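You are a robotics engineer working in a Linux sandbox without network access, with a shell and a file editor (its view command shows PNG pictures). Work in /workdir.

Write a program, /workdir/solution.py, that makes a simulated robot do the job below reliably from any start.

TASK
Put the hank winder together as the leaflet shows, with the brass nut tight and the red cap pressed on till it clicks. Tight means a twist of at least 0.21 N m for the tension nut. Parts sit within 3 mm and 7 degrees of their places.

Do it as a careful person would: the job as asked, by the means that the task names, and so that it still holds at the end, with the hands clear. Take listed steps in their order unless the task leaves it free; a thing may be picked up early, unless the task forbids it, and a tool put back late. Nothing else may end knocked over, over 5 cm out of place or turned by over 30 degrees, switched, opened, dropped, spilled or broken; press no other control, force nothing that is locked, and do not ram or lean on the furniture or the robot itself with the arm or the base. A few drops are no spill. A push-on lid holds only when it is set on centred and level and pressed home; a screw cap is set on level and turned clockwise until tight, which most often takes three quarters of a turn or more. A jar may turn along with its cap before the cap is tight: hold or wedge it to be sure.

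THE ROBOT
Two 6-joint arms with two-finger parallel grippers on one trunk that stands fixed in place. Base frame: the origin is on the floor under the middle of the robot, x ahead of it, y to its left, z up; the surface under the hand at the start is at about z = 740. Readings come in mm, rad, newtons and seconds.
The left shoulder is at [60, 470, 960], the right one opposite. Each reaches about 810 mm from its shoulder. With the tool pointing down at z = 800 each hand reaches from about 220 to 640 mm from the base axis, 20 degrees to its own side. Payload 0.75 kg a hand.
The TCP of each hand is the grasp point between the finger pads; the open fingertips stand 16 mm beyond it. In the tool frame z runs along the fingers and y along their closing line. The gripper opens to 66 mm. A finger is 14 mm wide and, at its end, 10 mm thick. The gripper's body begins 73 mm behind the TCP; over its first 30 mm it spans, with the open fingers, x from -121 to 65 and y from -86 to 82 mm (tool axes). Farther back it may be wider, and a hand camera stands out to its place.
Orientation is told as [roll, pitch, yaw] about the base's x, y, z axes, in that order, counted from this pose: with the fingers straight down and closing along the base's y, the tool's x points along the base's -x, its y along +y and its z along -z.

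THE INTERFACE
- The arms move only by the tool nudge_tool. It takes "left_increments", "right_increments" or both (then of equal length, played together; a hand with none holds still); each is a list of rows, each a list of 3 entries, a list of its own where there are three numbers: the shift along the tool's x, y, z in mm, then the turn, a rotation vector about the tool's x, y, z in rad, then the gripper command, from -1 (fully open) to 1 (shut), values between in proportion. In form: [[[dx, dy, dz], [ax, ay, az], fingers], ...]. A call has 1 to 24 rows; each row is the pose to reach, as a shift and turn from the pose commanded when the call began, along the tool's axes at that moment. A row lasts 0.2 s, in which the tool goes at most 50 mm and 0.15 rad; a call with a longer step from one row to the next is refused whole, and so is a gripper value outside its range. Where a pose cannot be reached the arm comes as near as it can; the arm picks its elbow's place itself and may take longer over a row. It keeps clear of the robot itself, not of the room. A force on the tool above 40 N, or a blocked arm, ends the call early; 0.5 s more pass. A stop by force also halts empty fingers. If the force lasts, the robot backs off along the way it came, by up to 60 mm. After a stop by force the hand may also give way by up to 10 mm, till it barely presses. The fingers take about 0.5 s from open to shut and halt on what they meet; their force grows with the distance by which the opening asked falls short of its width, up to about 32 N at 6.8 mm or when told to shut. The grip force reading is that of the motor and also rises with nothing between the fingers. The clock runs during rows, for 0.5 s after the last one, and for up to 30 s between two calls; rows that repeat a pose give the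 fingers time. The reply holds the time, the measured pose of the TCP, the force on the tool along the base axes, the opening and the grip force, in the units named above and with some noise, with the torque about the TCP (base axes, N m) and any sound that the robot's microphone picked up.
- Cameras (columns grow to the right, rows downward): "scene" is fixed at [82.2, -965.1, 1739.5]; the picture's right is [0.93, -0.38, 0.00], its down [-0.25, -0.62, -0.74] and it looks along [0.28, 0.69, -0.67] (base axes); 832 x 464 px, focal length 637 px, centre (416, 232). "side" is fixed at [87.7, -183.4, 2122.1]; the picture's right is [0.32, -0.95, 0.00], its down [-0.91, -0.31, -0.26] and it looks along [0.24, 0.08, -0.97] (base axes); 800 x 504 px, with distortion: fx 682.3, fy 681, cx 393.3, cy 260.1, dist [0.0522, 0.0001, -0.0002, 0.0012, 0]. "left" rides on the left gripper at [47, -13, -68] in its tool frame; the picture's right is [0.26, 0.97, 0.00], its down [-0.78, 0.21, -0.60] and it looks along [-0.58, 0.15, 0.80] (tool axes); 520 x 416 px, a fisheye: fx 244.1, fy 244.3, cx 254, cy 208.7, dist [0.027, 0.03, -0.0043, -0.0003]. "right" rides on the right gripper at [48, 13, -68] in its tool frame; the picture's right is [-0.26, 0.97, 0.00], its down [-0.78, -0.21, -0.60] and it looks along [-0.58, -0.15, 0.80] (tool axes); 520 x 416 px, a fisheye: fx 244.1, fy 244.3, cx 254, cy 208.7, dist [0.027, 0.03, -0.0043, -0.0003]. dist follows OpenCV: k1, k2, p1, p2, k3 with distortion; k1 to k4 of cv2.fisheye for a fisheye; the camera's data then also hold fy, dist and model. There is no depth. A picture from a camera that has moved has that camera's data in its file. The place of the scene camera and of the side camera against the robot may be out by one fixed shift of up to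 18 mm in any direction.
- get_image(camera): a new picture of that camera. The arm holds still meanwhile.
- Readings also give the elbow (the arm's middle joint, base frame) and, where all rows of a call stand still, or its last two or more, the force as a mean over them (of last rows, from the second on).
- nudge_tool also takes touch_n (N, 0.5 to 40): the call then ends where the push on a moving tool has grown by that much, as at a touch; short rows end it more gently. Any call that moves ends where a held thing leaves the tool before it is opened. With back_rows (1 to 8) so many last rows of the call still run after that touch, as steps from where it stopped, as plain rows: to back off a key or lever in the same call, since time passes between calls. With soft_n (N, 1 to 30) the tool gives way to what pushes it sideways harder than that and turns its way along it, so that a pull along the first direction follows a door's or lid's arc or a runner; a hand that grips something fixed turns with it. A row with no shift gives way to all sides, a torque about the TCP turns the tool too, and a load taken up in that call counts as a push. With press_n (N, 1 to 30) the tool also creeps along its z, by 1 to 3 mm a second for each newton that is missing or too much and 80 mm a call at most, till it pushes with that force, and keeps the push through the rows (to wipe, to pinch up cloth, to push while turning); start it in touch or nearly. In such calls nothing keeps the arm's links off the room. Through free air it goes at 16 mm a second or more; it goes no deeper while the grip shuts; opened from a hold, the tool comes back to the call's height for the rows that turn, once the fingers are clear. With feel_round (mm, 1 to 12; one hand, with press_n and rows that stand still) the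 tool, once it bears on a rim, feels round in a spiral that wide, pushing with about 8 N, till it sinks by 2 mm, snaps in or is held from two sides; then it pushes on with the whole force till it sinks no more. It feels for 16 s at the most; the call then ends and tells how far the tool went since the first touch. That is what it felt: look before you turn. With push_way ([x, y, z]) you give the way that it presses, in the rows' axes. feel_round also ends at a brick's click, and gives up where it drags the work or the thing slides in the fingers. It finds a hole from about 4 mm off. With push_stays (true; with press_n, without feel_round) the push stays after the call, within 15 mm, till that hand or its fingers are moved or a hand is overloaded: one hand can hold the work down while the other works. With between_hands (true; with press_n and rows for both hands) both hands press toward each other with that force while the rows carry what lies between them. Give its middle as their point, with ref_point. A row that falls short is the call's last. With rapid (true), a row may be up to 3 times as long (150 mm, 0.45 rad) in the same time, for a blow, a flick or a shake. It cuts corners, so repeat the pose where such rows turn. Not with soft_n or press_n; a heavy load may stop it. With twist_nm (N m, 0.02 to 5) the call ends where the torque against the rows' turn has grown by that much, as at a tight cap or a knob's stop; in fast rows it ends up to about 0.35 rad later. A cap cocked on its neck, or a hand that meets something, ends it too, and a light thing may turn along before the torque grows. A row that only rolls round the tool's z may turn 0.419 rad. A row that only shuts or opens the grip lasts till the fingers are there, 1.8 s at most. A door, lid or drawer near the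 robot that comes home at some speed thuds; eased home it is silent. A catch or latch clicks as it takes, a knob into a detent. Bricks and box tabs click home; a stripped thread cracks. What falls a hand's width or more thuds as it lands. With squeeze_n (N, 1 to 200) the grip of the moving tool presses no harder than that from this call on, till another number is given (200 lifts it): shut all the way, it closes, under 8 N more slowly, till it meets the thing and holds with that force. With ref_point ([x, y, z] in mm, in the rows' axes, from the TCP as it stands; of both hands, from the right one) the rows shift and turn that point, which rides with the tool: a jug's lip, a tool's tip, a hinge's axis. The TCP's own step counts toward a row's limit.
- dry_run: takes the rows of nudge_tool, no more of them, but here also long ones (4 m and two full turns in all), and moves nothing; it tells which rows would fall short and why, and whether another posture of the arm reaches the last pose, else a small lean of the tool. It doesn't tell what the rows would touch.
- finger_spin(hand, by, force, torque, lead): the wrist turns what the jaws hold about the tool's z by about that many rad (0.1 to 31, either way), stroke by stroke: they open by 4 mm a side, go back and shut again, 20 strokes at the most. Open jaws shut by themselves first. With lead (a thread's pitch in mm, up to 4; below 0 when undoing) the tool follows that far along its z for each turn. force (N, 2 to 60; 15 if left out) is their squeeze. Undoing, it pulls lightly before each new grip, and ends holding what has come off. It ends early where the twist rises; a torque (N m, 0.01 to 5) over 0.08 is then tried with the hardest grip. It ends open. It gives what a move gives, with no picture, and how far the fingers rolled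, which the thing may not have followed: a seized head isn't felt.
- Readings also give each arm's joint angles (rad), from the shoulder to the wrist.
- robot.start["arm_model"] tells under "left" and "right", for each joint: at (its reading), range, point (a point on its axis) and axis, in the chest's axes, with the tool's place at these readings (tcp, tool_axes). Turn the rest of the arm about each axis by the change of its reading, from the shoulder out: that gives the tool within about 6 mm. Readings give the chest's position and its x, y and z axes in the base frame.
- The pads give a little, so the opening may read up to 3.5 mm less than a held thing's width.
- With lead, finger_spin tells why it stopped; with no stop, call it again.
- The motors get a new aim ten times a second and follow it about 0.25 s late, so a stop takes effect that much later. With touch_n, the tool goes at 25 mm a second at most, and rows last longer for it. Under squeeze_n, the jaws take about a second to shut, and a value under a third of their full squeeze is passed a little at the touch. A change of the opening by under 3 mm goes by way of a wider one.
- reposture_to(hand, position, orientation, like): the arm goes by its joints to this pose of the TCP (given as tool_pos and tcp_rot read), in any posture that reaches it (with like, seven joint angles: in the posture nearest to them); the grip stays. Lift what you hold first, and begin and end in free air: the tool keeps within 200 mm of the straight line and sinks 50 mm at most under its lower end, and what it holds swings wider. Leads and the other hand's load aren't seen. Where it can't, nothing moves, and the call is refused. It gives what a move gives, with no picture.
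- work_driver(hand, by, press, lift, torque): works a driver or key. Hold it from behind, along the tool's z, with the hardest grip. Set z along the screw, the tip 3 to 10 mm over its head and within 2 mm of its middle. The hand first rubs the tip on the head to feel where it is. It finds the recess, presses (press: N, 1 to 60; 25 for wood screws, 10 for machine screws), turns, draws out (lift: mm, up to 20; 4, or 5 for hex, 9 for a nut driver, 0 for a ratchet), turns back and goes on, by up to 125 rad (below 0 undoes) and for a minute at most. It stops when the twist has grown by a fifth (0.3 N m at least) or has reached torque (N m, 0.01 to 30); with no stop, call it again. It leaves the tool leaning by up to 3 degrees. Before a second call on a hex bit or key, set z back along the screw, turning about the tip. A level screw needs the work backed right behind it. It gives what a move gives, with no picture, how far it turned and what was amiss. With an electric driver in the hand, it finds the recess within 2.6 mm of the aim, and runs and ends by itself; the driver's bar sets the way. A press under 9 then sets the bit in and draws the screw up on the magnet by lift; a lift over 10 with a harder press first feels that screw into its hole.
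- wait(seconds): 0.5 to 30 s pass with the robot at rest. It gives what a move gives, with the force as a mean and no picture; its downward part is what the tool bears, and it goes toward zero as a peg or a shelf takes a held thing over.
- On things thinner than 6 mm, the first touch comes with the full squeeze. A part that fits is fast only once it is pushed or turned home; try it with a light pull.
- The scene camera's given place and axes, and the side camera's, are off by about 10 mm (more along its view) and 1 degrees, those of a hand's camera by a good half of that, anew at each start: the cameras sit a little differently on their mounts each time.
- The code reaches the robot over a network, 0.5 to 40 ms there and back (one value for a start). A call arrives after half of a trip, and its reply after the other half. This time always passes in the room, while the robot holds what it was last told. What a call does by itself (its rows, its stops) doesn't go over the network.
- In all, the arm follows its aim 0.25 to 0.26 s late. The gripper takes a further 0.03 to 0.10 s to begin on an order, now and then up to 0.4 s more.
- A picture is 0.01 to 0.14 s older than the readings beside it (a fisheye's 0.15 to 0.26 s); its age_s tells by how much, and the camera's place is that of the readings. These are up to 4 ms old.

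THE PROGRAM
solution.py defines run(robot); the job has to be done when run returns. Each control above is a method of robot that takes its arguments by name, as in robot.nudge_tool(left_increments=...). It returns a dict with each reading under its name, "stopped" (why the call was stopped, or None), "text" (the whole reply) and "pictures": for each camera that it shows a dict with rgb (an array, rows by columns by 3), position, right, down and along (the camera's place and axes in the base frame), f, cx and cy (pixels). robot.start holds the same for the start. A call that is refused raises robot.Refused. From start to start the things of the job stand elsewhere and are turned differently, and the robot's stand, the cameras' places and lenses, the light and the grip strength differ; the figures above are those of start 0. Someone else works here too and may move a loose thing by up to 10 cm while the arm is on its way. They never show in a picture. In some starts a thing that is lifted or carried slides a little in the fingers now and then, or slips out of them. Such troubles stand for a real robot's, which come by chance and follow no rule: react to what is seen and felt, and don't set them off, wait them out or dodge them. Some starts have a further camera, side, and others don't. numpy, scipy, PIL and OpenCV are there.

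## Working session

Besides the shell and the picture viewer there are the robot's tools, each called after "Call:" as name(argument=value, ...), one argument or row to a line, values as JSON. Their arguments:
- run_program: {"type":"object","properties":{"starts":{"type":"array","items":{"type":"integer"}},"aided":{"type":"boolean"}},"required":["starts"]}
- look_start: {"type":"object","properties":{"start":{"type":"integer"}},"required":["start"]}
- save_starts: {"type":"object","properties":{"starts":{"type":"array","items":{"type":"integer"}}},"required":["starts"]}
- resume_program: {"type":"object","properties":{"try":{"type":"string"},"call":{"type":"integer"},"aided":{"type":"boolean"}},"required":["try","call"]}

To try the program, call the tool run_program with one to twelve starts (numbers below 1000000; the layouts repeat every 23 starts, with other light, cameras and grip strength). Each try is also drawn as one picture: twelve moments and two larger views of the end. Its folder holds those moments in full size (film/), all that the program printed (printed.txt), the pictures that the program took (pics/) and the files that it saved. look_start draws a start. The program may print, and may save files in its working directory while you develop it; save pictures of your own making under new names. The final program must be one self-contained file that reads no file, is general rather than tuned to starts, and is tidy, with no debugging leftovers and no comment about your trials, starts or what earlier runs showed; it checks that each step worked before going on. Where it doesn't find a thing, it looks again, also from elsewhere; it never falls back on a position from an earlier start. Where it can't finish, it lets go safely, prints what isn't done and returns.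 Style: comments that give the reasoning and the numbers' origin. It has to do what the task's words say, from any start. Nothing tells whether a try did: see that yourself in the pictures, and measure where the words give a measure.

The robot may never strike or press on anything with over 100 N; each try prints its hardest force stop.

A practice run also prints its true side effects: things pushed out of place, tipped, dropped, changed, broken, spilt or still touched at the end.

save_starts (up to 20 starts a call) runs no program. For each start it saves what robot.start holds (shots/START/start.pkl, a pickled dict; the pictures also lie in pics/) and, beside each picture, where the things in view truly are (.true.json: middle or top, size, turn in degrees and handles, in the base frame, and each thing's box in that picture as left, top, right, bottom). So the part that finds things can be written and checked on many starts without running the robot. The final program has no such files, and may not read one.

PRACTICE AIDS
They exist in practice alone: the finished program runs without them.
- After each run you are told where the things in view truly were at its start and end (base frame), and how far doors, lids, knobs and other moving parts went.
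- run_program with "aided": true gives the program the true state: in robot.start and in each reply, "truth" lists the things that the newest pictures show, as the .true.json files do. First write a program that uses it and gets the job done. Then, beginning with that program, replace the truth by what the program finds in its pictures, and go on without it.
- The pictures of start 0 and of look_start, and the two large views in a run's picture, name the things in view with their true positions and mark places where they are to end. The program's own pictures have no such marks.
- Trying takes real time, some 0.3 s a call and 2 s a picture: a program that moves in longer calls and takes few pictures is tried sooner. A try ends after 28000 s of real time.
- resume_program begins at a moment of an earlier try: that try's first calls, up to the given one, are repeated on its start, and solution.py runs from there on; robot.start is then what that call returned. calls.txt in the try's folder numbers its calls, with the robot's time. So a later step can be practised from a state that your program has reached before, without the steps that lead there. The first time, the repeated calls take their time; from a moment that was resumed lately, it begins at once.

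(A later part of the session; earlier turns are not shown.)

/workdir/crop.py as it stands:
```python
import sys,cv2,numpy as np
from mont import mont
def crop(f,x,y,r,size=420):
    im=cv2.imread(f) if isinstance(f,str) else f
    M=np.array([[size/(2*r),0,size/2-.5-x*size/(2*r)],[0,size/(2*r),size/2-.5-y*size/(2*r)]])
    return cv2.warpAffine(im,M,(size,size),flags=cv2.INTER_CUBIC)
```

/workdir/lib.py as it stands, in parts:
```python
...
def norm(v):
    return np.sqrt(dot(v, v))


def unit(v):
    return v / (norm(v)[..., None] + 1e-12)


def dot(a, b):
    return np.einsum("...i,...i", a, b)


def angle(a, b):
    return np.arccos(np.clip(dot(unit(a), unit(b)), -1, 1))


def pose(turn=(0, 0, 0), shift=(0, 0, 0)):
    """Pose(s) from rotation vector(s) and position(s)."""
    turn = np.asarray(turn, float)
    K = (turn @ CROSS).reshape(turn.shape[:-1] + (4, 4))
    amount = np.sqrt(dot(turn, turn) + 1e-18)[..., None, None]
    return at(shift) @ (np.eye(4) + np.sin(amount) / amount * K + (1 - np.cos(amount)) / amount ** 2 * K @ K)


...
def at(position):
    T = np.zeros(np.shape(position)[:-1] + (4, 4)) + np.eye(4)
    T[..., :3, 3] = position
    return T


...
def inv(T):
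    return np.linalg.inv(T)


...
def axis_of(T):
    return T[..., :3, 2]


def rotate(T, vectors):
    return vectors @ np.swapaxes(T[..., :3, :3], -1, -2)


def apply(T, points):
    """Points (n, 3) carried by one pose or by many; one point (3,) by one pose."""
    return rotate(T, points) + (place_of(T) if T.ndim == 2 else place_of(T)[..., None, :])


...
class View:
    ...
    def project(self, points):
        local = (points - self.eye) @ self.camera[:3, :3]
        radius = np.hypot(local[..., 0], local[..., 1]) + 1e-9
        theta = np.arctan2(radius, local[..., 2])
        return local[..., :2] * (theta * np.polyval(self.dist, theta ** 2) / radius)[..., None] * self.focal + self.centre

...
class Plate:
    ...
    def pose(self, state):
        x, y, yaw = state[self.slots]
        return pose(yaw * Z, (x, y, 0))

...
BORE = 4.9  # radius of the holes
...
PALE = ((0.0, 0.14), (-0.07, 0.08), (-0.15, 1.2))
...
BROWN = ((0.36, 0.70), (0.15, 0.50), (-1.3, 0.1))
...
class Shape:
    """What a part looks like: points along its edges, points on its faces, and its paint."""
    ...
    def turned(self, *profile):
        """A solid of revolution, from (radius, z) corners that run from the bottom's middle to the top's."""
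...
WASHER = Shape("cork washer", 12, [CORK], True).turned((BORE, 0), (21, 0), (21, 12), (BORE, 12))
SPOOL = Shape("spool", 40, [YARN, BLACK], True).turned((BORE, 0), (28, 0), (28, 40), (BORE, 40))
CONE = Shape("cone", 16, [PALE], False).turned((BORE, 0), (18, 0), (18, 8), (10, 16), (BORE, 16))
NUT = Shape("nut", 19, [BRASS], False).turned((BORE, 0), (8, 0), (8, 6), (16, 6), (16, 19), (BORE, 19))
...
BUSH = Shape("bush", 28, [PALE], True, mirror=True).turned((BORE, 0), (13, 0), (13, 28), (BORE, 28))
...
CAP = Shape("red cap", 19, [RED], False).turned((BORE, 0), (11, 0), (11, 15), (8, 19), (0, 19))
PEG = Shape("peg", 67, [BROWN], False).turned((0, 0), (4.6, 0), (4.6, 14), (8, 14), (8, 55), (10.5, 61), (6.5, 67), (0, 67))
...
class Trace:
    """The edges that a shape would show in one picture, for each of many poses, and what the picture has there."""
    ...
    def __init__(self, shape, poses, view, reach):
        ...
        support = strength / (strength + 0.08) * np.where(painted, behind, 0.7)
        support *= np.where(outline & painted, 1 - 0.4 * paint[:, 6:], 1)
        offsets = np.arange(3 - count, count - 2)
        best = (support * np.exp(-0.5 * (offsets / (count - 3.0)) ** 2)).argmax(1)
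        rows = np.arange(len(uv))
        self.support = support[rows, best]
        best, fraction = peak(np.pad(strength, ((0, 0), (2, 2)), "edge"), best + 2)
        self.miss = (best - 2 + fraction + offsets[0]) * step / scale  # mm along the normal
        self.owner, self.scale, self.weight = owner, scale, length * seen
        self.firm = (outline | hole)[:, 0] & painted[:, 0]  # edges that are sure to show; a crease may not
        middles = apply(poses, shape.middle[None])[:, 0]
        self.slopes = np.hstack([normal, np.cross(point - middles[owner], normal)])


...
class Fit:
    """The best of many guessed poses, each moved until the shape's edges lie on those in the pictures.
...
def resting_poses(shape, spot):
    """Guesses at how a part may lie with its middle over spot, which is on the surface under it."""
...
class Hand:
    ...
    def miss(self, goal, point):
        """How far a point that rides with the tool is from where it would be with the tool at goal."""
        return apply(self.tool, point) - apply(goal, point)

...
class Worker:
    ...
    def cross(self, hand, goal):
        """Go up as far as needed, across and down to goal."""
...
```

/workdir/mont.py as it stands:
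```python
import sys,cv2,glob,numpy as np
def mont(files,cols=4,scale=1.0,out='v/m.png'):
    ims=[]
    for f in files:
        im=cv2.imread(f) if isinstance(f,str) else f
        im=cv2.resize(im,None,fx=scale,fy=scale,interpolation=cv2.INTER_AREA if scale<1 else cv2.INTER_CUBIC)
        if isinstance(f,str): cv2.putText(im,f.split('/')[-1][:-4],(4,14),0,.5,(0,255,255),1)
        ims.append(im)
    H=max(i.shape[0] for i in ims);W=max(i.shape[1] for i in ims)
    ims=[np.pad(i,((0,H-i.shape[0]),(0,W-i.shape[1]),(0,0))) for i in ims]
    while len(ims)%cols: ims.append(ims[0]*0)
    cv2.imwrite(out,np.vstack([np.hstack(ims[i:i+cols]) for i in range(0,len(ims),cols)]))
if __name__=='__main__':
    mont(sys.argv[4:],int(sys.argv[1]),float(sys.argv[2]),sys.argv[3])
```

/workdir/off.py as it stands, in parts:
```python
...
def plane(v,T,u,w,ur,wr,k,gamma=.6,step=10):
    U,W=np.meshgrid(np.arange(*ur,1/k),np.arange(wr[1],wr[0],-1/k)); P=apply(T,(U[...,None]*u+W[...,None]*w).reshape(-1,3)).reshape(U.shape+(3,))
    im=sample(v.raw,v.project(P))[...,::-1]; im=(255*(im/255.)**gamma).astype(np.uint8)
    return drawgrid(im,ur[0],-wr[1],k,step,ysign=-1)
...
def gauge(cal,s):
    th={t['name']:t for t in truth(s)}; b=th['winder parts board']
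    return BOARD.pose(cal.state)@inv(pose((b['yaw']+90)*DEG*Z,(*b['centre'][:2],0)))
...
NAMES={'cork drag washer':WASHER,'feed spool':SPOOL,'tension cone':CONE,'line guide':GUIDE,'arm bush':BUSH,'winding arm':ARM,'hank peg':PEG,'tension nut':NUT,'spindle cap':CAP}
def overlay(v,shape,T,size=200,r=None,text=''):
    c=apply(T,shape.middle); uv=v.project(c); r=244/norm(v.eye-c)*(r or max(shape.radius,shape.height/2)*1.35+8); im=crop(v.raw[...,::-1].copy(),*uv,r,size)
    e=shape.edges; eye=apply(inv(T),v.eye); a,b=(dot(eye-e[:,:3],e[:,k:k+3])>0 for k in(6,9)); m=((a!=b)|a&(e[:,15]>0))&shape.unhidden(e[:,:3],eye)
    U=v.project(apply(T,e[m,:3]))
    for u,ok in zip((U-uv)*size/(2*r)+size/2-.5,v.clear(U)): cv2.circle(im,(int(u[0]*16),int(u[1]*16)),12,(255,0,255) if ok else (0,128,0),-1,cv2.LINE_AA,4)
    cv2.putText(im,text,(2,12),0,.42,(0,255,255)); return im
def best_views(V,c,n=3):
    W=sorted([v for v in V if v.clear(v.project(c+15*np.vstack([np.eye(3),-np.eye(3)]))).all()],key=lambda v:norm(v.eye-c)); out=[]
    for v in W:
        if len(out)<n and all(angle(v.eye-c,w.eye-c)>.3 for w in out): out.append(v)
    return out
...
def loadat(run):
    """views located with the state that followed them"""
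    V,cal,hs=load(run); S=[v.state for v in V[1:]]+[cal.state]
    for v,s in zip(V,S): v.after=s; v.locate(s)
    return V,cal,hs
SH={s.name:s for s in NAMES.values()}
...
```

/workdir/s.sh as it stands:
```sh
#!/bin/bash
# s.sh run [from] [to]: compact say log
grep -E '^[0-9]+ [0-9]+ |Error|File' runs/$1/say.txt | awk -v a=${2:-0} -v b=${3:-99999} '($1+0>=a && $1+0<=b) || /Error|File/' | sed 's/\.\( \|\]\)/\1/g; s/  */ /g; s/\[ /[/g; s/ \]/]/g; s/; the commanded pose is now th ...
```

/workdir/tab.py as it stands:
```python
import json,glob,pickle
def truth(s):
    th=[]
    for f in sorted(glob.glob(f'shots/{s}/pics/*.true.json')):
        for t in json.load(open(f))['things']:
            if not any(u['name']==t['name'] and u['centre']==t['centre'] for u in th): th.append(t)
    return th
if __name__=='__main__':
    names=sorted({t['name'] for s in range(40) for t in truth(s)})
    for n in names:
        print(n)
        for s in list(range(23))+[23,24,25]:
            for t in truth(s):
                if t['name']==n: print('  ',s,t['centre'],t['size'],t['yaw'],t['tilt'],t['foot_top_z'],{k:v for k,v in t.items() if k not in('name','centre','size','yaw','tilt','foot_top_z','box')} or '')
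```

```bash
cd /workdir; cat > t.py <<'E'
from off import *
import sys
ims=[]
s=18
V,cal,hs=loadat(f'014_start{s}'); G=gauge(cal,s); th=truth(s)
for t in th:
    if t['name'] in NAMES: print(t['name'],t['centre'],t['size'],t['tilt'],t['yaw'])
for v in V:
    if v.tag in SH:
        sh=SH[v.tag]
        cs=[apply(G,np.array(t['centre'],float)) for t in th if NAMES.get(t['name']) is sh]
        c=min(cs,key=lambda c:norm(v.project(c)-(254,208)))
        d=v.eye-c; u=unit(np.cross(Z,d))
        R=24 if sh is not PEG else 40
        im=plane(v,at(c),u,Z,(-R,R),(-R,R),190/R,step=4 if R<30 else 8)
        cv2.putText(im,'%s el %.0f d %.0f'%(v.tag,np.degrees(np.arcsin(unit(d)[2])),norm(d)),(5,30),0,.5,(0,255,255))
        ims.append(im)
mont(ims,4)
E
python t.py
```

```text
cork drag washer [395.0, 67.0, 755.0] [42.0, 42.0, 12.0] 0 -71.0
feed spool [337.0, 204.0, 769.0] [56.0, 56.0, 40.0] 0 116.0
tension cone [378.0, -49.0, 757.0] [36.0, 36.0, 16.0] 0 25.0
line guide [560.0, -30.0, 782.0] [12.0, 18.0, 66.0] 0 -90.0
arm bush [502.0, 29.0, 763.0] [26.0, 26.0, 28.0] 0 80.0
winding arm [374.0, 288.0, 748.0] [160.0, 28.0, 16.0] 0 1.0
hank peg [497.0, 67.0, 782.0] [21.0, 21.0, 67.0] 0 -2.0
hank peg [617.0, 206.0, 773.0] [21.0, 21.0, 67.0] 0 -16.0
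tension nut [492.0, 250.0, 758.0] [32.0, 32.0, 19.0] 0 99.0
spindle cap [602.0, 144.0, 758.0] [22.0, 22.0, 19.0] 0 68.0
```

View /workdir/v/m.png

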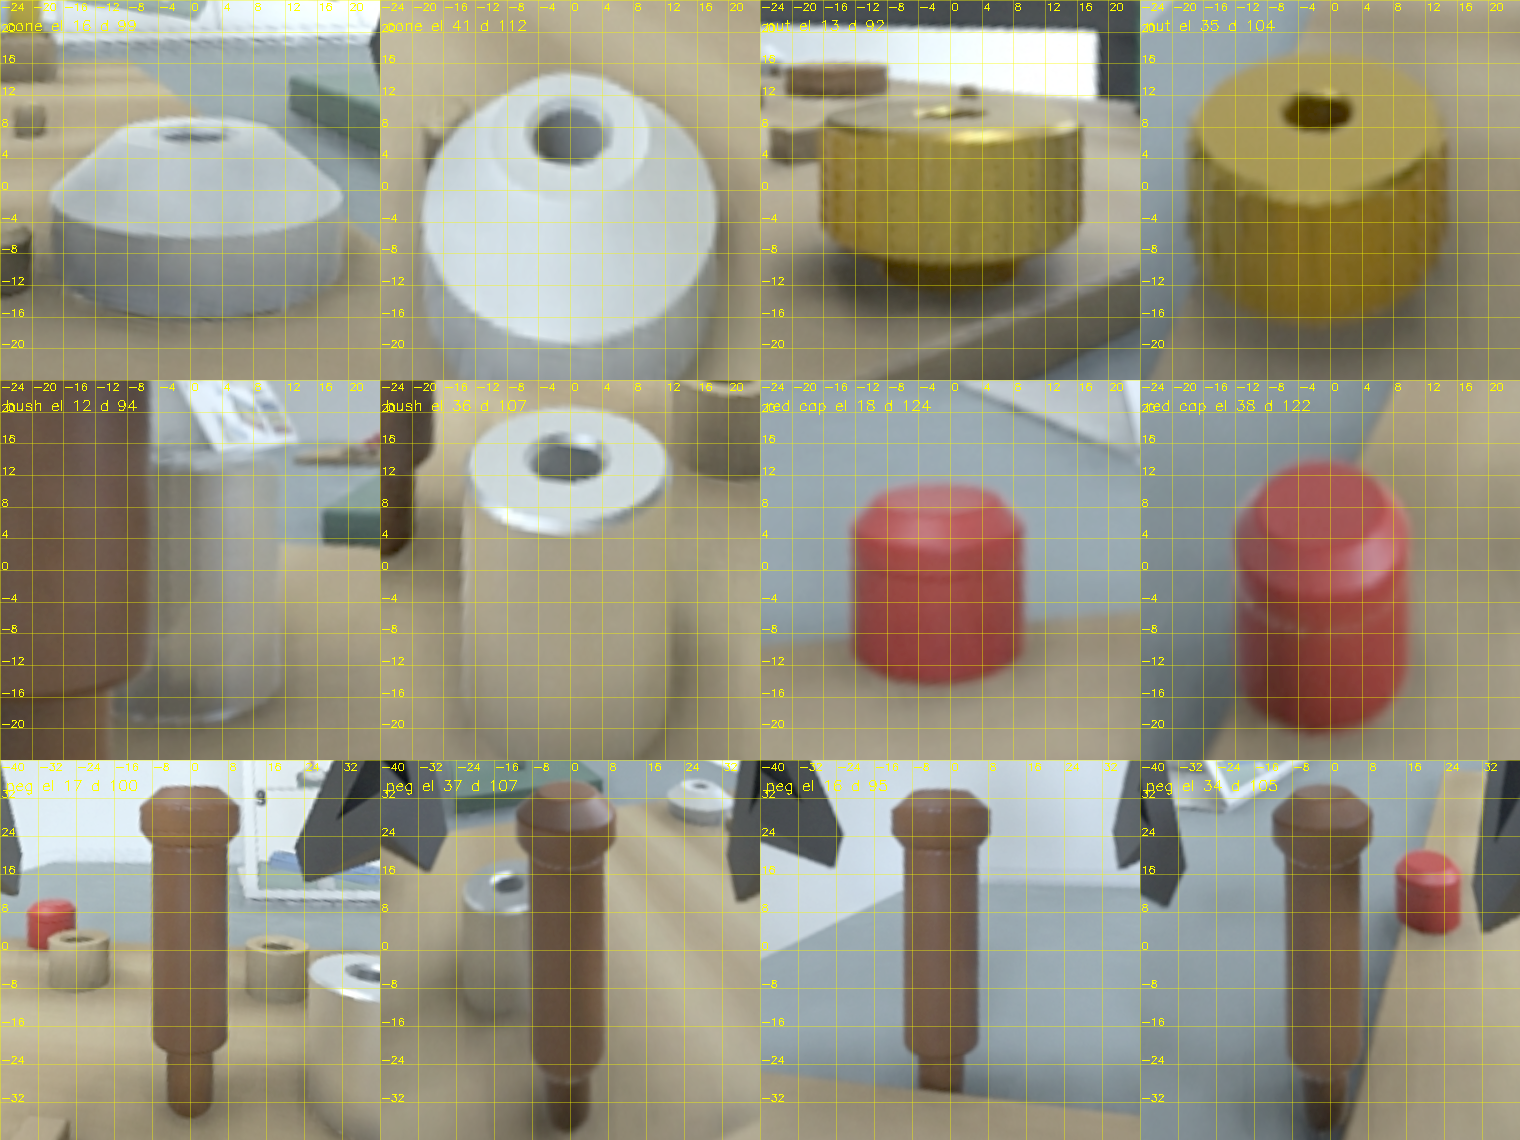

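```bash
cd /workdir; cat > t8.py <<'E'
from off import *
import sys
from scipy.optimize import minimize
sets={}
for s in (18,10):
    V,cal,hs=loadat(f'014_start{s}'); G=gauge(cal,s); th=truth(s)
    for t in th:
        sh=NAMES.get(t['name'])
        if sh is None or not sh.round or (s==10 and sh is CONE): continue
        c=apply(G,np.array(t['centre'],float))
        W=best_views(V,c,5)
        sets.setdefault(sh.name,[]).append((W,c,t['tilt'],s))
def show(sh,n=3):
    ims=[]
    for W,c,tilt,s in sets[sh.name]:
        f=Fit(sh,W,resting_poses(sh,c-Z*sh.height/2) if tilt else at(c-sh.middle)[None],(4,3,2,1.2,.8))
        print(sh.name,s,tilt,'q %.2f s %.0f'%(f.quality,f.score),apply(f.pose,sh.middle)-c,'bottom %.1f'%apply(f.pose,sh.solid)[:,2].min(),'tilt %.1f'%np.degrees(angle(axis_of(f.pose),Z)),[int(norm(v.eye-c)) for v in W])
        for v in W[:n]: ims.append(overlay(v,sh,f.pose,300,r=max(sh.radius,sh.height/2)*1.35))
    return ims
if __name__=='__main__':
    CONE2=Shape("cone", 16, [PALE], False).turned((BORE, 0), (18, 0), (18, 7), (10, 16), (BORE, 16))
    PEG2=Shape("peg", 67, [BROWN], False).turned((0, 0), (3.8,0),(4.7, 1), (4.7, 14), (8, 14), (8, 55), (10.5, 58),(10.5,64), (7, 67), (0, 67))
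    ims=[]
    for sh in (CONE,CONE2,PEG,PEG2,NUT,CAP,BUSH,SPOOL,WASHER): 
        i=show(sh,2)
        if sh not in (CONE,PEG): ims+=i[:4]
    mont(ims,6)
E
python t8.py
```

```text
cone 18 0 q 0.37 s 65 [ 0.56  0.63 -0.19] bottom 747.7 tilt 3.5 [99, 111, 189, 197, 214]
cone 18 0 q 0.36 s 50 [0.52 0.64 0.1 ] bottom 747.1 tilt 6.6 [99, 111, 189, 197, 214]
peg 18 0 q 0.48 s 73 [0.81 0.09 0.98] bottom 749.5 tilt 0.3 [100, 106, 162, 190, 192]
peg 18 0 q 0.49 s 76 [0.75 1.97 0.11] bottom 739.6 tilt 0.2 [81, 94, 105, 201, 301]
peg 10 0 q 0.48 s 69 [0.74 1.   1.66] bottom 750.1 tilt 1.0 [100, 113, 181, 184, 245]
peg 10 0 q 0.50 s 75 [1.07 0.75 2.09] bottom 750.5 tilt 0.8 [99, 109, 140, 173, 189]
peg 18 0 q 0.47 s 84 [0.78 0.14 0.38] bottom 748.9 tilt 0.4 [100, 106, 162, 190, 192]
peg 18 0 q 0.48 s 78 [ 0.75  1.87 -0.1 ] bottom 739.4 tilt 0.5 [81, 94, 105, 201, 301]
peg 10 0 q 0.46 s 74 [0.82 0.99 1.15] bottom 749.6 tilt 0.8 [100, 113, 181, 184, 245]
peg 10 0 q 0.48 s 78 [1.14 0.77 1.81] bottom 750.3 tilt 0.6 [99, 109, 140, 173, 189]
nut 18 0 q 0.44 s 73 [0.6  1.28 0.02] bottom 748.3 tilt 1.9 [92, 104, 221, 223, 259]
nut 10 0 q 0.43 s 46 [1.6  1.29 1.38] bottom 749.6 tilt 2.3 [91, 95, 113, 159, 178]
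red cap 18 0 q 0.60 s 80 [ 0.5   0.94 -0.2 ] bottom 747.7 tilt 3.1 [96, 122, 123, 225, 228]
red cap 10 0 q 0.39 s 42 [0.83 0.58 2.54] bottom 741.6 tilt 2.1 [85, 98, 251, 280, 343]
bush 18 0 q 0.61 s 59 [ 0.5   0.31 -0.22] bottom 748.7 tilt 0.4 [93, 107, 114, 146, 189]
bush 10 0 q 0.51 s 58 [-0.12  0.26  0.55] bottom 749.2 tilt 1.4 [94, 104, 127, 185, 224]
spool 18 0 q 0.40 s 120 [1.7  0.92 0.13] bottom 749.1 tilt 0.1 [208, 246, 271, 276, 332]
spool 10 18 q 0.37 s 85 [ 1.24  0.15 -0.6 ] bottom 741.0 tilt 14.6 [164, 179, 202, 206, 222]
cork washer 18 0 q 0.36 s 61 [ 0.18  0.31 -0.87] bottom 748.0 tilt 0.4 [148, 178, 187, 240, 251]
cork washer 10 0 q 0.35 s 53 [-0.21  0.56  1.17] bottom 749.9 tilt 0.8 [129, 197, 229, 241, 255]
```

View /workdir/v/m.png

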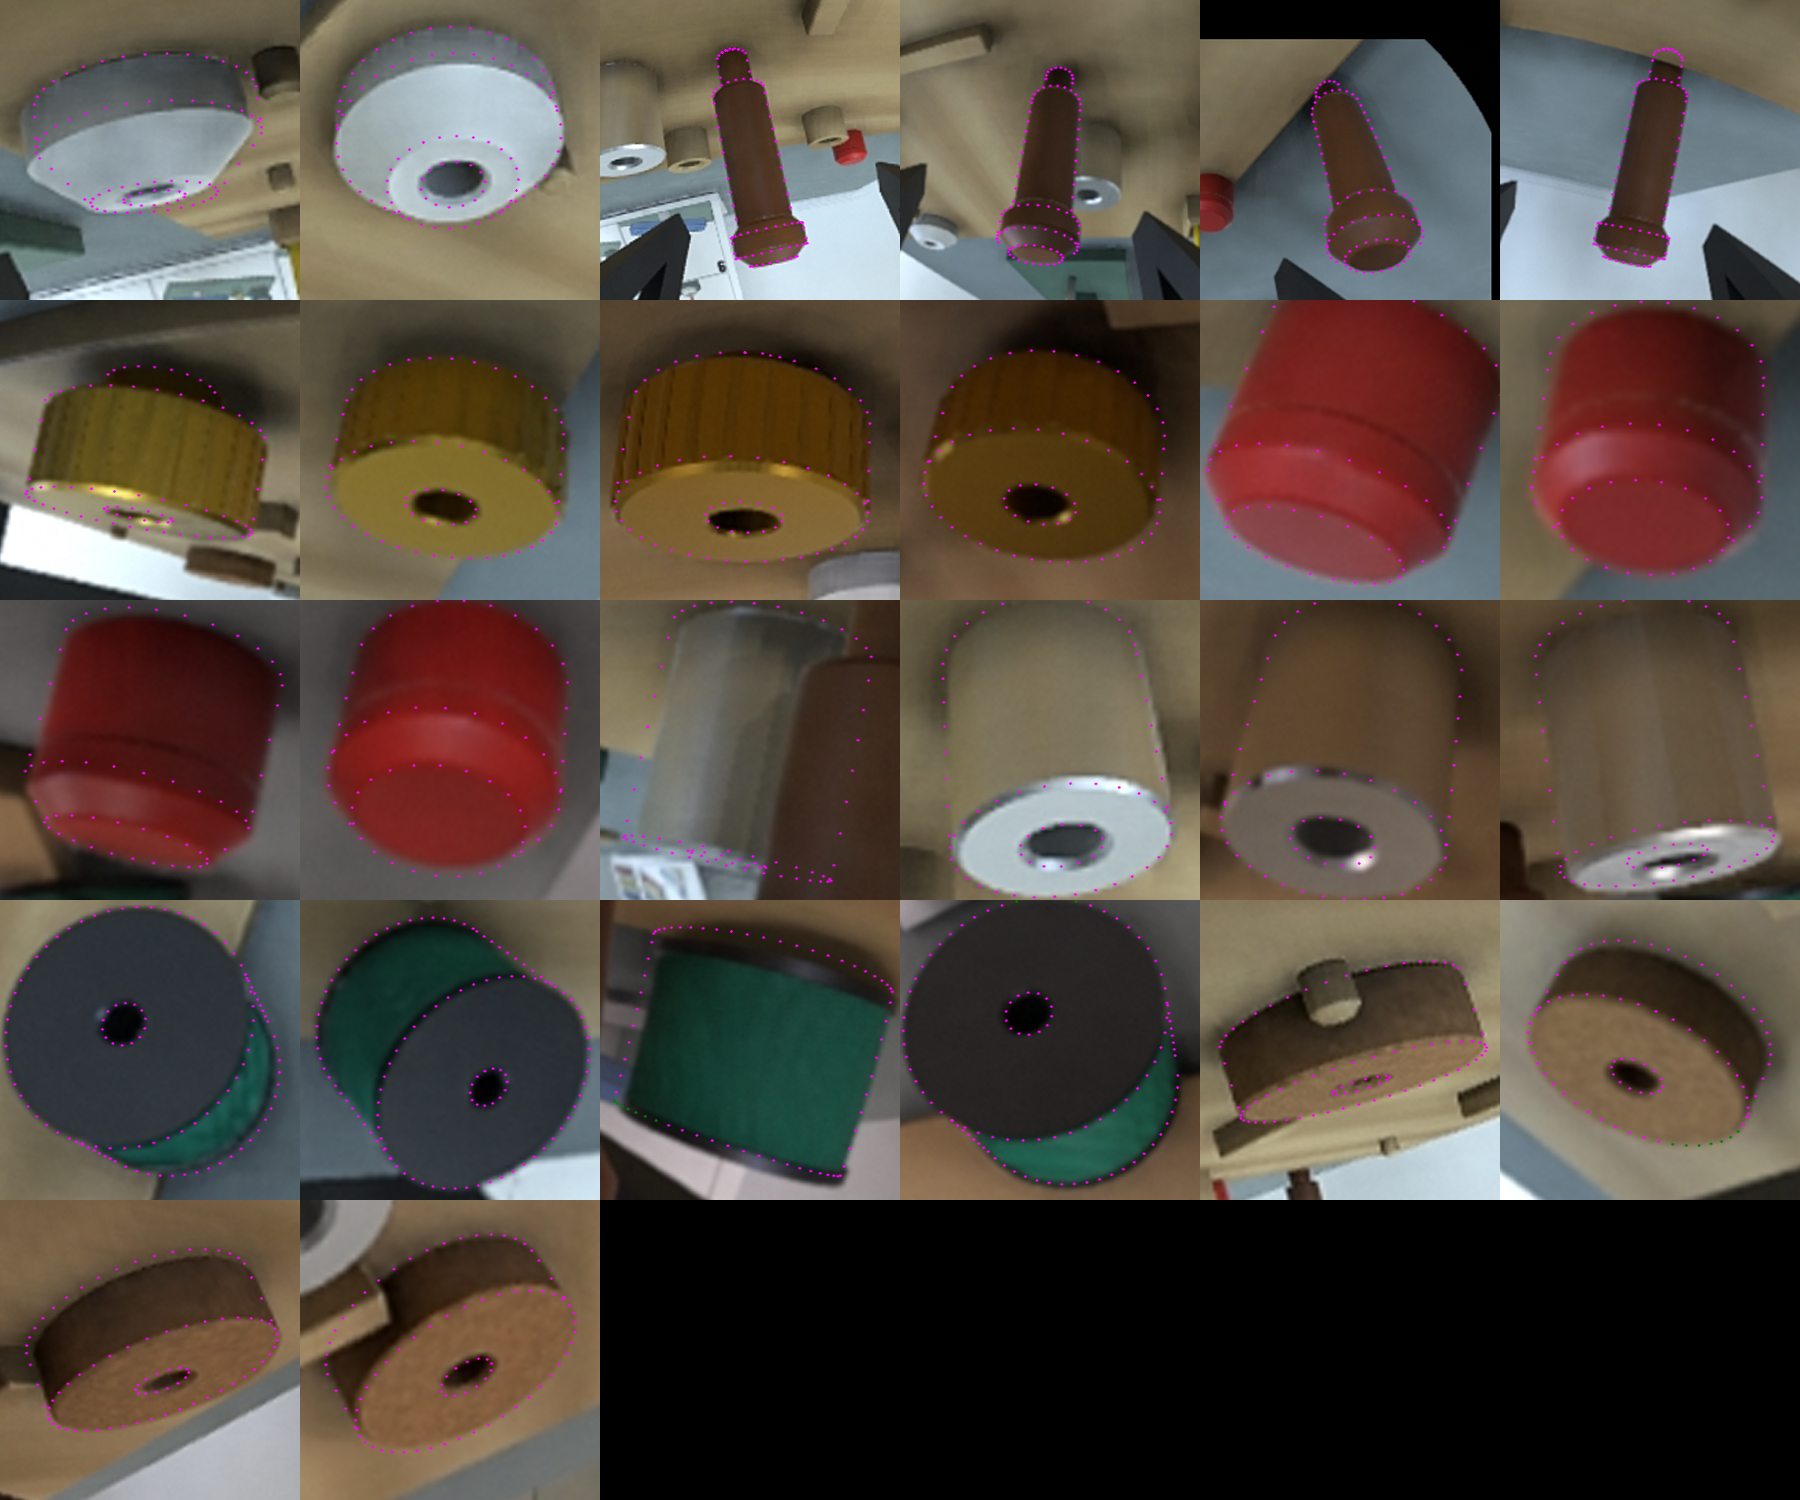

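```bash
cd /workdir; cat > t9.py <<'E'
from t8 import *
import inspect,textwrap
src=inspect.getsource(lib.Trace).replace("self.owner, self.scale","self.index=index; self.owner, self.scale"); exec(src,lib.__dict__)
def rings(sh):
    rows={}
    for W,c,tilt,s in sets[sh.name]:
        if tilt: continue
        f=Fit(sh,W,at(c-sh.middle)[None],(4,3,2,1.2,.8),(20,20,20,.003,.003,.003))
        print(' ',s,'q %.2f s %.0f'%(f.quality,f.score),'bottom %.1f'%f.pose[2,3])
        for v in W[:3]:
            t=lib.Trace(sh,f.pose[None],v,1.3); e=sh.edges[t.index]; n=rotate(inv(f.pose),t.slopes[:,:3]); rad=unit(e[:,:3]*(1,1,0))
            for k in range(len(e)):
                key=(int(e[k,15]),round(norm(e[k,:2]),1),round(e[k,2],1)) if e[k,15] else (0,round(norm(e[k,:2])),-1)
                rows.setdefault(key,[]).append((dot(n[k],rad[k]),n[k,2],t.miss[k],t.weight[k]*t.support[k]**2))
    for key,r in sorted(rows.items()):
        r=np.array(r); x=np.zeros(2)
        for _ in range(10):
            w=r[:,3]/(1+((r[:,2]-r[:,:2]@x)/.4)**2); A=r[:,:2]*w[:,None]; x=np.linalg.solve(A.T@r[:,:2]+np.diag([.05,.05 if key[0] else 100]),A.T@r[:,2])
        print('   ',['smooth','crease','hole'][key[0]],key[1:],'n %d w %.1f'%(len(r),w.sum()),'dr,dz',x)
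if __name__=='__main__':
  for sh in [Shape("cone", 16, [PALE], False).turned((BORE, 0), (18, 0), (18, 9), (10, 16), (BORE, 16)),
    Shape("peg", 67, [BROWN], False).turned((0, 0), (4.7, 0), (4.7, 14), (8, 14), (8, 55), (10.5, 58),(10.5,64), (7, 67), (0, 67)),NUT,CAP,BUSH,SPOOL,WASHER]:
    print(sh.name); rings(sh)
E
python t9.py
```

```text
cone
  18 q 0.38 s 64 bottom 748.4
    smooth (11, -1) n 5 w 0.4 dr,dz [0.11 0.  ]
    smooth (14, -1) n 6 w 0.8 dr,dz [-0.01 -0.  ]
    smooth (17, -1) n 6 w 0.8 dr,dz [-0.11 -0.  ]
    smooth (18, -1) n 12 w 1.9 dr,dz [ 0.21 -0.  ]
    crease (np.float64(10.0), np.float64(16.0)) n 78 w 14.2 dr,dz [0.07 0.02]
    crease (np.float64(18.0), np.float64(0.0)) n 52 w 9.4 dr,dz [0.22 0.42]
    crease (np.float64(18.0), np.float64(9.0)) n 69 w 21.7 dr,dz [ 0.32 -0.11]
    hole (np.float64(4.9), np.float64(16.0)) n 42 w 9.6 dr,dz [ 0.11 -0.37]
peg
  18 q 0.46 s 79 bottom 749.0
  18 q 0.47 s 78 bottom 739.4
  10 q 0.47 s 72 bottom 749.8
  10 q 0.46 s 74 bottom 750.3
    smooth (5, -1) n 48 w 15.2 dr,dz [-0.01 -0.  ]
    smooth (8, -1) n 211 w 98.9 dr,dz [-0.23 -0.  ]
    smooth (10, -1) n 37 w 18.5 dr,dz [-0.2 -0. ]
    smooth (11, -1) n 8 w 3.6 dr,dz [-0.25 -0.  ]
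    crease (np.float64(4.7), np.float64(0.0)) n 84 w 8.4 dr,dz [-0.43  0.51]
    crease (np.float64(7.0), np.float64(67.0)) n 204 w 61.2 dr,dz [-1.01  0.08]
    crease (np.float64(8.0), np.float64(14.0)) n 122 w 33.2 dr,dz [-0.29  0.74]
    crease (np.float64(10.5), np.float64(58.0)) n 142 w 23.4 dr,dz [-0.45 -0.36]
    crease (np.float64(10.5), np.float64(64.0)) n 193 w 50.1 dr,dz [-0.15 -0.47]
nut
  18 q 0.42 s 69 bottom 748.5
  10 q 0.41 s 45 bottom 749.8
    smooth (8, -1) n 2 w 0.6 dr,dz [0.74 0.  ]
    smooth (16, -1) n 36 w 12.5 dr,dz [0.01 0.  ]
    crease (np.float64(8.0), np.float64(0.0)) n 37 w 4.5 dr,dz [-0.67 -0.21]
    crease (np.float64(16.0), np.float64(6.0)) n 95 w 38.7 dr,dz [-0.32 -0.1 ]
    crease (np.float64(16.0), np.float64(19.0)) n 210 w 50.4 dr,dz [-0.45 -0.53]
    hole (np.float64(4.9), np.float64(19.0)) n 84 w 20.8 dr,dz [-0.93  0.12]
red cap
  18 q 0.59 s 77 bottom 748.5
  10 q 0.38 s 41 bottom 741.9
    smooth (9, -1) n 1 w 0.7 dr,dz [-0.03 -0.  ]
    smooth (10, -1) n 11 w 3.5 dr,dz [-0.44 -0.  ]
    smooth (11, -1) n 48 w 19.7 dr,dz [-0.27 -0.  ]
    crease (np.float64(8.0), np.float64(19.0)) n 132 w 44.4 dr,dz [-0.3  -0.39]
    crease (np.float64(11.0), np.float64(0.0)) n 73 w 29.6 dr,dz [-0.47  0.  ]
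    crease (np.float64(11.0), np.float64(15.0)) n 98 w 26.3 dr,dz [-0.15  0.23]
bush
  18 q 0.61 s 57 bottom 748.8
  10 q 0.50 s 58 bottom 749.5
    smooth (13, -1) n 84 w 6.2 dr,dz [-0.14  0.  ]
    crease (np.float64(13.0), np.float64(0.0)) n 81 w 6.3 dr,dz [-0.27  0.07]
    crease (np.float64(13.0), np.float64(28.0)) n 180 w 44.4 dr,dz [0.01 0.12]
    hole (np.float64(4.9), np.float64(28.0)) n 84 w 23.6 dr,dz [-0.59 -0.25]
spool
  18 q 0.39 s 115 bottom 749.1
    smooth (28, -1) n 55 w 7.9 dr,dz [-1.13 -0.  ]
    crease (np.float64(28.0), np.float64(0.0)) n 70 w 17.0 dr,dz [-1.44  1.16]
    crease (np.float64(28.0), np.float64(40.0)) n 162 w 52.4 dr,dz [-0.4   0.35]
    hole (np.float64(4.9), np.float64(40.0)) n 42 w 14.7 dr,dz [-1.03  0.81]
cork washer
  18 q 0.36 s 60 bottom 748.1
  10 q 0.36 s 53 bottom 750.2
    smooth (21, -1) n 34 w 7.7 dr,dz [0.03 0.  ]
    crease (np.float64(21.0), np.float64(0.0)) n 116 w 17.5 dr,dz [-0.42  0.26]
    crease (np.float64(21.0), np.float64(12.0)) n 258 w 59.4 dr,dz [ 0.16 -0.03]
    hole (np.float64(4.9), np.float64(12.0)) n 84 w 26.8 dr,dz [-0.86 -0.18]
```

```bash
cd /workdir; grep -h -o "heard[^;]*" runs/*/trace.txt | sort | uniq -c; ./s.sh 010_start17 0 9999 130 | grep -v "try [1-9]" | tail -62; ls runs/010_start17
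```

```text
      1 heard: pop stops so far: 1, the hardest at 49 N
      1 heard: snap
      1 heard: thud, thud stops so far: 1, the hardest at 49 N
247 632 try 0 [0 0] [1.5 0.2 4.8] [0.7 1.7 -2.6] [-1.5, -4.8, 13.6]
257 651 seat [0 0.5 -0.8] [1.4, -0.7, 11.2]
261 657 check 43 q 0.43 s 10 [-0.9 -0.3 0.8] [-0.4 -0.6 -0.7]
265 674 move bush [635.7 255.4 753.8] tilt 0.6 left -10.0 cost 2.1 False
268 679 miss [0.2 -0.3 -0.2]
269 680 width 25.0 26
273 691 in hand 45 q 0.53 s 12 [-1.6 -0 0.5] [-0.1 0.2 0]
275 695 set down [1.5 -1.2 -0.7]
284 715 move bush [293.8 36.3 765.6] tilt 3.1 right 0.0 cost 0.0 True
286 720 miss [-0.3 -0.5 0.5]
287 721 width 24.9 26
291 730 in hand 48 q 0.39 s 10 [-1.7 0.3 4.8] [0.2 -1 0]
298 739 try 0 [0 0] [-0.3 -0.1 3.8] [-0 0 -9.2] [2.3, 1.0, 6.0]
299 742 seat [1.5 0.5 -2.3] [-0.5, -0.4, 11.9]
303 748 check 49 q 0.64 s 22 [0.3 0.6 3.8] [1.1 -2.5 -0]
307 762 move winding arm [425.8 276.1 761.3] tilt 5.8 left -20.0 cost 2.5 False
312 770 miss [1.3 -0.4 -0.6]
313 772 width 27.5 28
318 786 in hand 51 q 0.67 s 38 [-0.9 -0.5 -0.5] [0 -0.1 0.4]
322 792 set down [0.3 -0.7 1]
330 810 move winding arm [302.7 -123.9 748.9] tilt 0.7 right 0.0 cost 0.1 True
332 815 miss [0.6 -0.7 -0.4]
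333 816 width 27.6 28
336 823 in hand 54 q 0.47 s 12 [-0.8 0.9 0.1] [0.4 -0.9 -0.2]
342 831 try 0 [0 0] [-0.1 0.5 3.8] [1.8 1.6 0.5] [-3.1, -0.1, 21.7]
358 856 seat [0.9 -0.5 0.2] [2.1, 2.4, 14.0]
362 860 check 55 q 0.67 s 56 [-0.3 -0.8 2.7] [-0.8 -2.1 0]
369 879 TROUBLE red cap moved: red cap
373 891 move red cap [377.2 68.1 760.1] tilt 4.6 right -15.0 cost 0.6 True
378 899 miss [-0.1 -1.4 -0.4]
379 900 width 21.1 22
383 910 in hand 60 q 0.65 s 15 [-4.3 0.1 3.6] [-0.4 -1.5 0.1]
385 915 try 0 [0 0] [-0.3 -0.3 4.1] [1.4 1.2 -8.2] [6.5, 2.5, 7.5]
386 916 seat [0.6 -0.1 -1] [-4.5, -2.0, 11.0]
387 918 cap 10 [0.9 0.5 -2] [-4.5, -3.9, 28.0]
388 921 cap 20 [2.1 2.4 -7.3] [-10.5, -5.6, 32.4]
389 923 ! stopped in row 7 (right hand): the force on the tool passed its limit at 49 N (the readings are from after the stop) rig
389 923 cap 30 [1.8 2.6 -7] [-2.0, -1.9, 3.2]
393 928 check 61 q 0.58 s 18 [-0.8 0.9 1.9] [2.4 0.4 0.1]
396 939 move peg [363.7 268 783.4] tilt 0.8 left 0.0 cost 2.1 False
398 944 miss [-0.2 -0.3 1.1]
399 945 width 19.4 16
400 947 wide 19.4
403 954 in hand 63 q 0.57 s 17 [-2.6 0.4 3.7] [0.1 1.3 0]
406 958 set down [-1.7 0.2 -0.5]
413 976 move peg [347.4 -2.4 787.2] tilt 1.5 right 0.0 cost 0.0 True
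416 981 miss [-0 0.6 -0.4]
417 983 width 19.2 16
418 985 wide 19.2
421 992 in hand 66 q 0.65 s 17 [0.3 0.3 4.2] [-0.4 -0.1 -0]
427 1000 try 0 [0 0] [0.3 0.1 3.8] [-0.2 0 -7.5] [-4.0, -2.5, 2.8]
428 1002 seat [0.4 0.8 -1.8] [3.0, 2.3, 6.0]
432 1006 check 67 q 0.62 s 18 [0.4 1.3 1.9] [0.1 0.7 0.1]
434 1013 move peg [274 161.5 775.4] tilt 0.8 right -25.0 cost 0.6 True
439 1021 miss [0.3 -0.9 -2.5]
440 1022 width 19.7 16
441 1024 wide 19.7
444 1034 in hand 69 q 0.41 s 8 [-2.5 0.5 3.6] [-0.9 -3.2 0.6]
448 1044 try 0 [0 0] [0.2 0.1 4.7] [0.8 -1 -8.3] [3.9, 0.3, 7.4]
449 1046 seat [3.6 1.2 1.7] [2.8, -0.2, 13.8]
451 1051 ! right joints allow a turn about the tool's z of: [4.363, -1.571] heard: thud, thud stops so far: 1, the hardest at 49 N
453 1052 check 70 q 0.00 s -24 [0 0 0] [0 -0 -0]
calls.txt
film
film.png
log.pkl
pics
printed.txt
say.txt
solution.py
trace.txt
```

```bash
cd /workdir; grep -n -E "heard" runs/*/trace.txt | cut -c1-420; sed -n '/^38[4-9] /p' runs/010_start17/trace.txt | cut -c1-330
```

```text
runs/010_start17/trace.txt:325:386 916.4 nudge_ r 5  [ 405.8 -275.1  819.6] F [-4.5 -2.  11. ] w 20.7 q [ 0.48  0.3   2.07  0.12  0.56 -0.75]  right joints allow a turn about the tool's z of: [3.84, -2.269] heard: snap
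runs/010_start17/trace.txt:379:449 1046.1 nudge_ r 9  [ 402.6 -343.8  837. ] F [ 2.8 -0.2 13.8] w 19.7 q [ 0.23  0.17  2.23  0.47  0.54 -1.48]  right joints allow a turn about the tool's z of: [4.538, -1.571] heard: pop stops so far: 1, the hardest at 49 N
runs/010_start17/trace.txt:381:451 1050.6 nudge_ r 14  [ 399.2 -346.   870.5] F [ -1.4   0.5 -11.2] w 35.2 q [ 0.23  0.08  2.2   0.38  0.65 -1.37]  right joints allow a turn about the tool's z of: [4.363, -1.571] heard: thud, thud stops so far: 1, the hardest at 49 N
384 912.1 nudge_ r 7  [ 404.3 -277.3  836.7] F [2.9 1.  6.4] w 20.7 q [ 0.48  0.25  2.06  0.1   0.62 -0.73]  right joints allow a turn about the tool's z of: [3.665, -2.269]
385 914.8 nudge_ r 11  [ 405.4 -275.2  824.4] F [6.5 2.5 7.5] w 20.7 q [ 0.48  0.29  2.07  0.11  0.58 -0.74]  right joints allow a turn about the tool's z of: [3.84, -2.269]
386 916.4 nudge_ r 5  [ 405.8 -275.1  819.6] F [-4.5 -2.  11. ] w 20.7 q [ 0.48  0.3   2.07  0.12  0.56 -0.75]  right joints allow a turn about the tool's z of: [3.84, -2.269] heard: snap
387 918.1 nudge_ r 6  [ 406.1 -274.3  818.7] F [-4.5 -3.9 28. ] w 20.7 q [ 0.48  0.3   2.07  0.12  0.56 -0.75]  right joints allow a turn about the tool's z of: [3.84, -2.269]
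388 920.6 nudge_ r 10  [ 406.7 -272.   813.5] F [-10.5  -5.6  32.4] w 20.7 q [ 0.49  0.31  2.08  0.13  0.52 -0.76]  right joints allow a turn about the tool's z of: [3.84, -2.269]
389 922.6 nudge_ r 10  [ 406.4 -271.8  813.7] F [-2.  -1.9  3.2] w 20.7 q [ 0.49  0.31  2.08  0.13  0.52 -0.76] stopped in row 7 (right hand): the force on the tool passed its limit at 49 N (the readings are from after the stop); the commanded pose is now the measured one right joints allow a turn about the tool's z of: [3.84, -
```

```bash
cd /workdir; sed -n '/^4\(2[5-9]\|4[3-9]\|5[0-3]\) /p' runs/010_start17/trace.txt | cut -c1-110; ls runs/010_start17/film; cat > t.py <<'E'
from off import *
V,cal,hs=loadat('010_start17')
mont([np.ascontiguousarray(V[i].raw[...,::-1]) for i in (61,66,67,69,70)]+[cv2.resize(cv2.imread(sorted(__import__('glob').glob('runs/010_start17/film/*'))[-1]),(520,290))],3)
E
python t.py
```

```text
425 996.8 nudge_ r 2  [ 412.5 -209.6  857.1] F [-3.1 -2.5 -9.6] w 19.2 q [ 0.69  0.41  1.71 -0.15  0.99  1.06]
426 997.8 nudge_ r 2  [ 412.9 -209.9  857.7] F [14.5 12.2 -2.6] w 19.2 q [ 0.69  0.41  1.71 -0.15  0.99  1.06]
427 1000.1 nudge_ r 9  [ 412.4 -209.7  846.3] F [-4.  -2.5  2.8] w 19.2 q [ 0.69  0.43  1.72 -0.15  0.96  1.06
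428 1001.8 nudge_ r 6  [ 412.6 -208.6  838. ] F [3.  2.3 6. ] w 19.2 q [ 0.69  0.45  1.72 -0.15  0.94  1.06]  
429 1003.0 nudge_ r 3  [ 412.4 -208.7  837.7] F [2.8 1.8 3.5] w 35.4 q [ 0.69  0.45  1.72 -0.15  0.94  1.06]  
443 1034.4 nudge_ r 21  [ 400.5 -343.3  861. ] F [ 1.9 -0.6  6.1] w 19.7 q [ 0.2   0.12  2.2   0.5   0.65 -1.5
445 1038.0 nudge_ r 14  [ 398.8 -343.7  853.1] F [ 0.7 -1.1  5.1] w 19.7 q [ 0.23  0.12  2.22  0.42  0.6  -1.4
446 1038.9 nudge_ r 2  [ 400.2 -344.4  854.2] F [-13.6  -1.6  -0.6] w 19.7 q [ 0.23  0.12  2.21  0.41  0.6  -1
447 1039.8 nudge_ r 2  [ 399.9 -344.6  854. ] F [3.5 0.7 6.5] w 19.7 q [ 0.23  0.12  2.21  0.4   0.6  -1.4 ]  
448 1043.8 nudge_ r 17  [ 400.1 -344.9  841.2] F [3.9 0.3 7.4] w 19.7 q [ 0.23  0.16  2.22  0.43  0.56 -1.44] 
449 1046.1 nudge_ r 9  [ 402.6 -343.8  837. ] F [ 2.8 -0.2 13.8] w 19.7 q [ 0.23  0.17  2.23  0.47  0.54 -1.48
450 1047.3 nudge_ r 3  [ 400.1 -344.9  832.8] F [-4.5  0.5 -0.3] w 35.2 q [ 0.22  0.18  2.23  0.47  0.54 -1.48
451 1050.6 nudge_ r 14  [ 399.2 -346.   870.5] F [ -1.4   0.5 -11.2] w 35.2 q [ 0.23  0.08  2.2   0.38  0.65 -
452 1052.0 nudge_ r 3  [ 399.9 -345.4  871.1] F [-2.9  0.3 -8.7] w 66.1 q [ 0.23  0.08  2.2   0.38  0.65 -1.37
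00_0s.png
01_28s.png
02_79s.png
03_110s.png
04_180s.png
05_227s.png
06_319s.png
07_399s.png
08_619s.png
09_768s.png
10_998s.png
11_1059s.png
```

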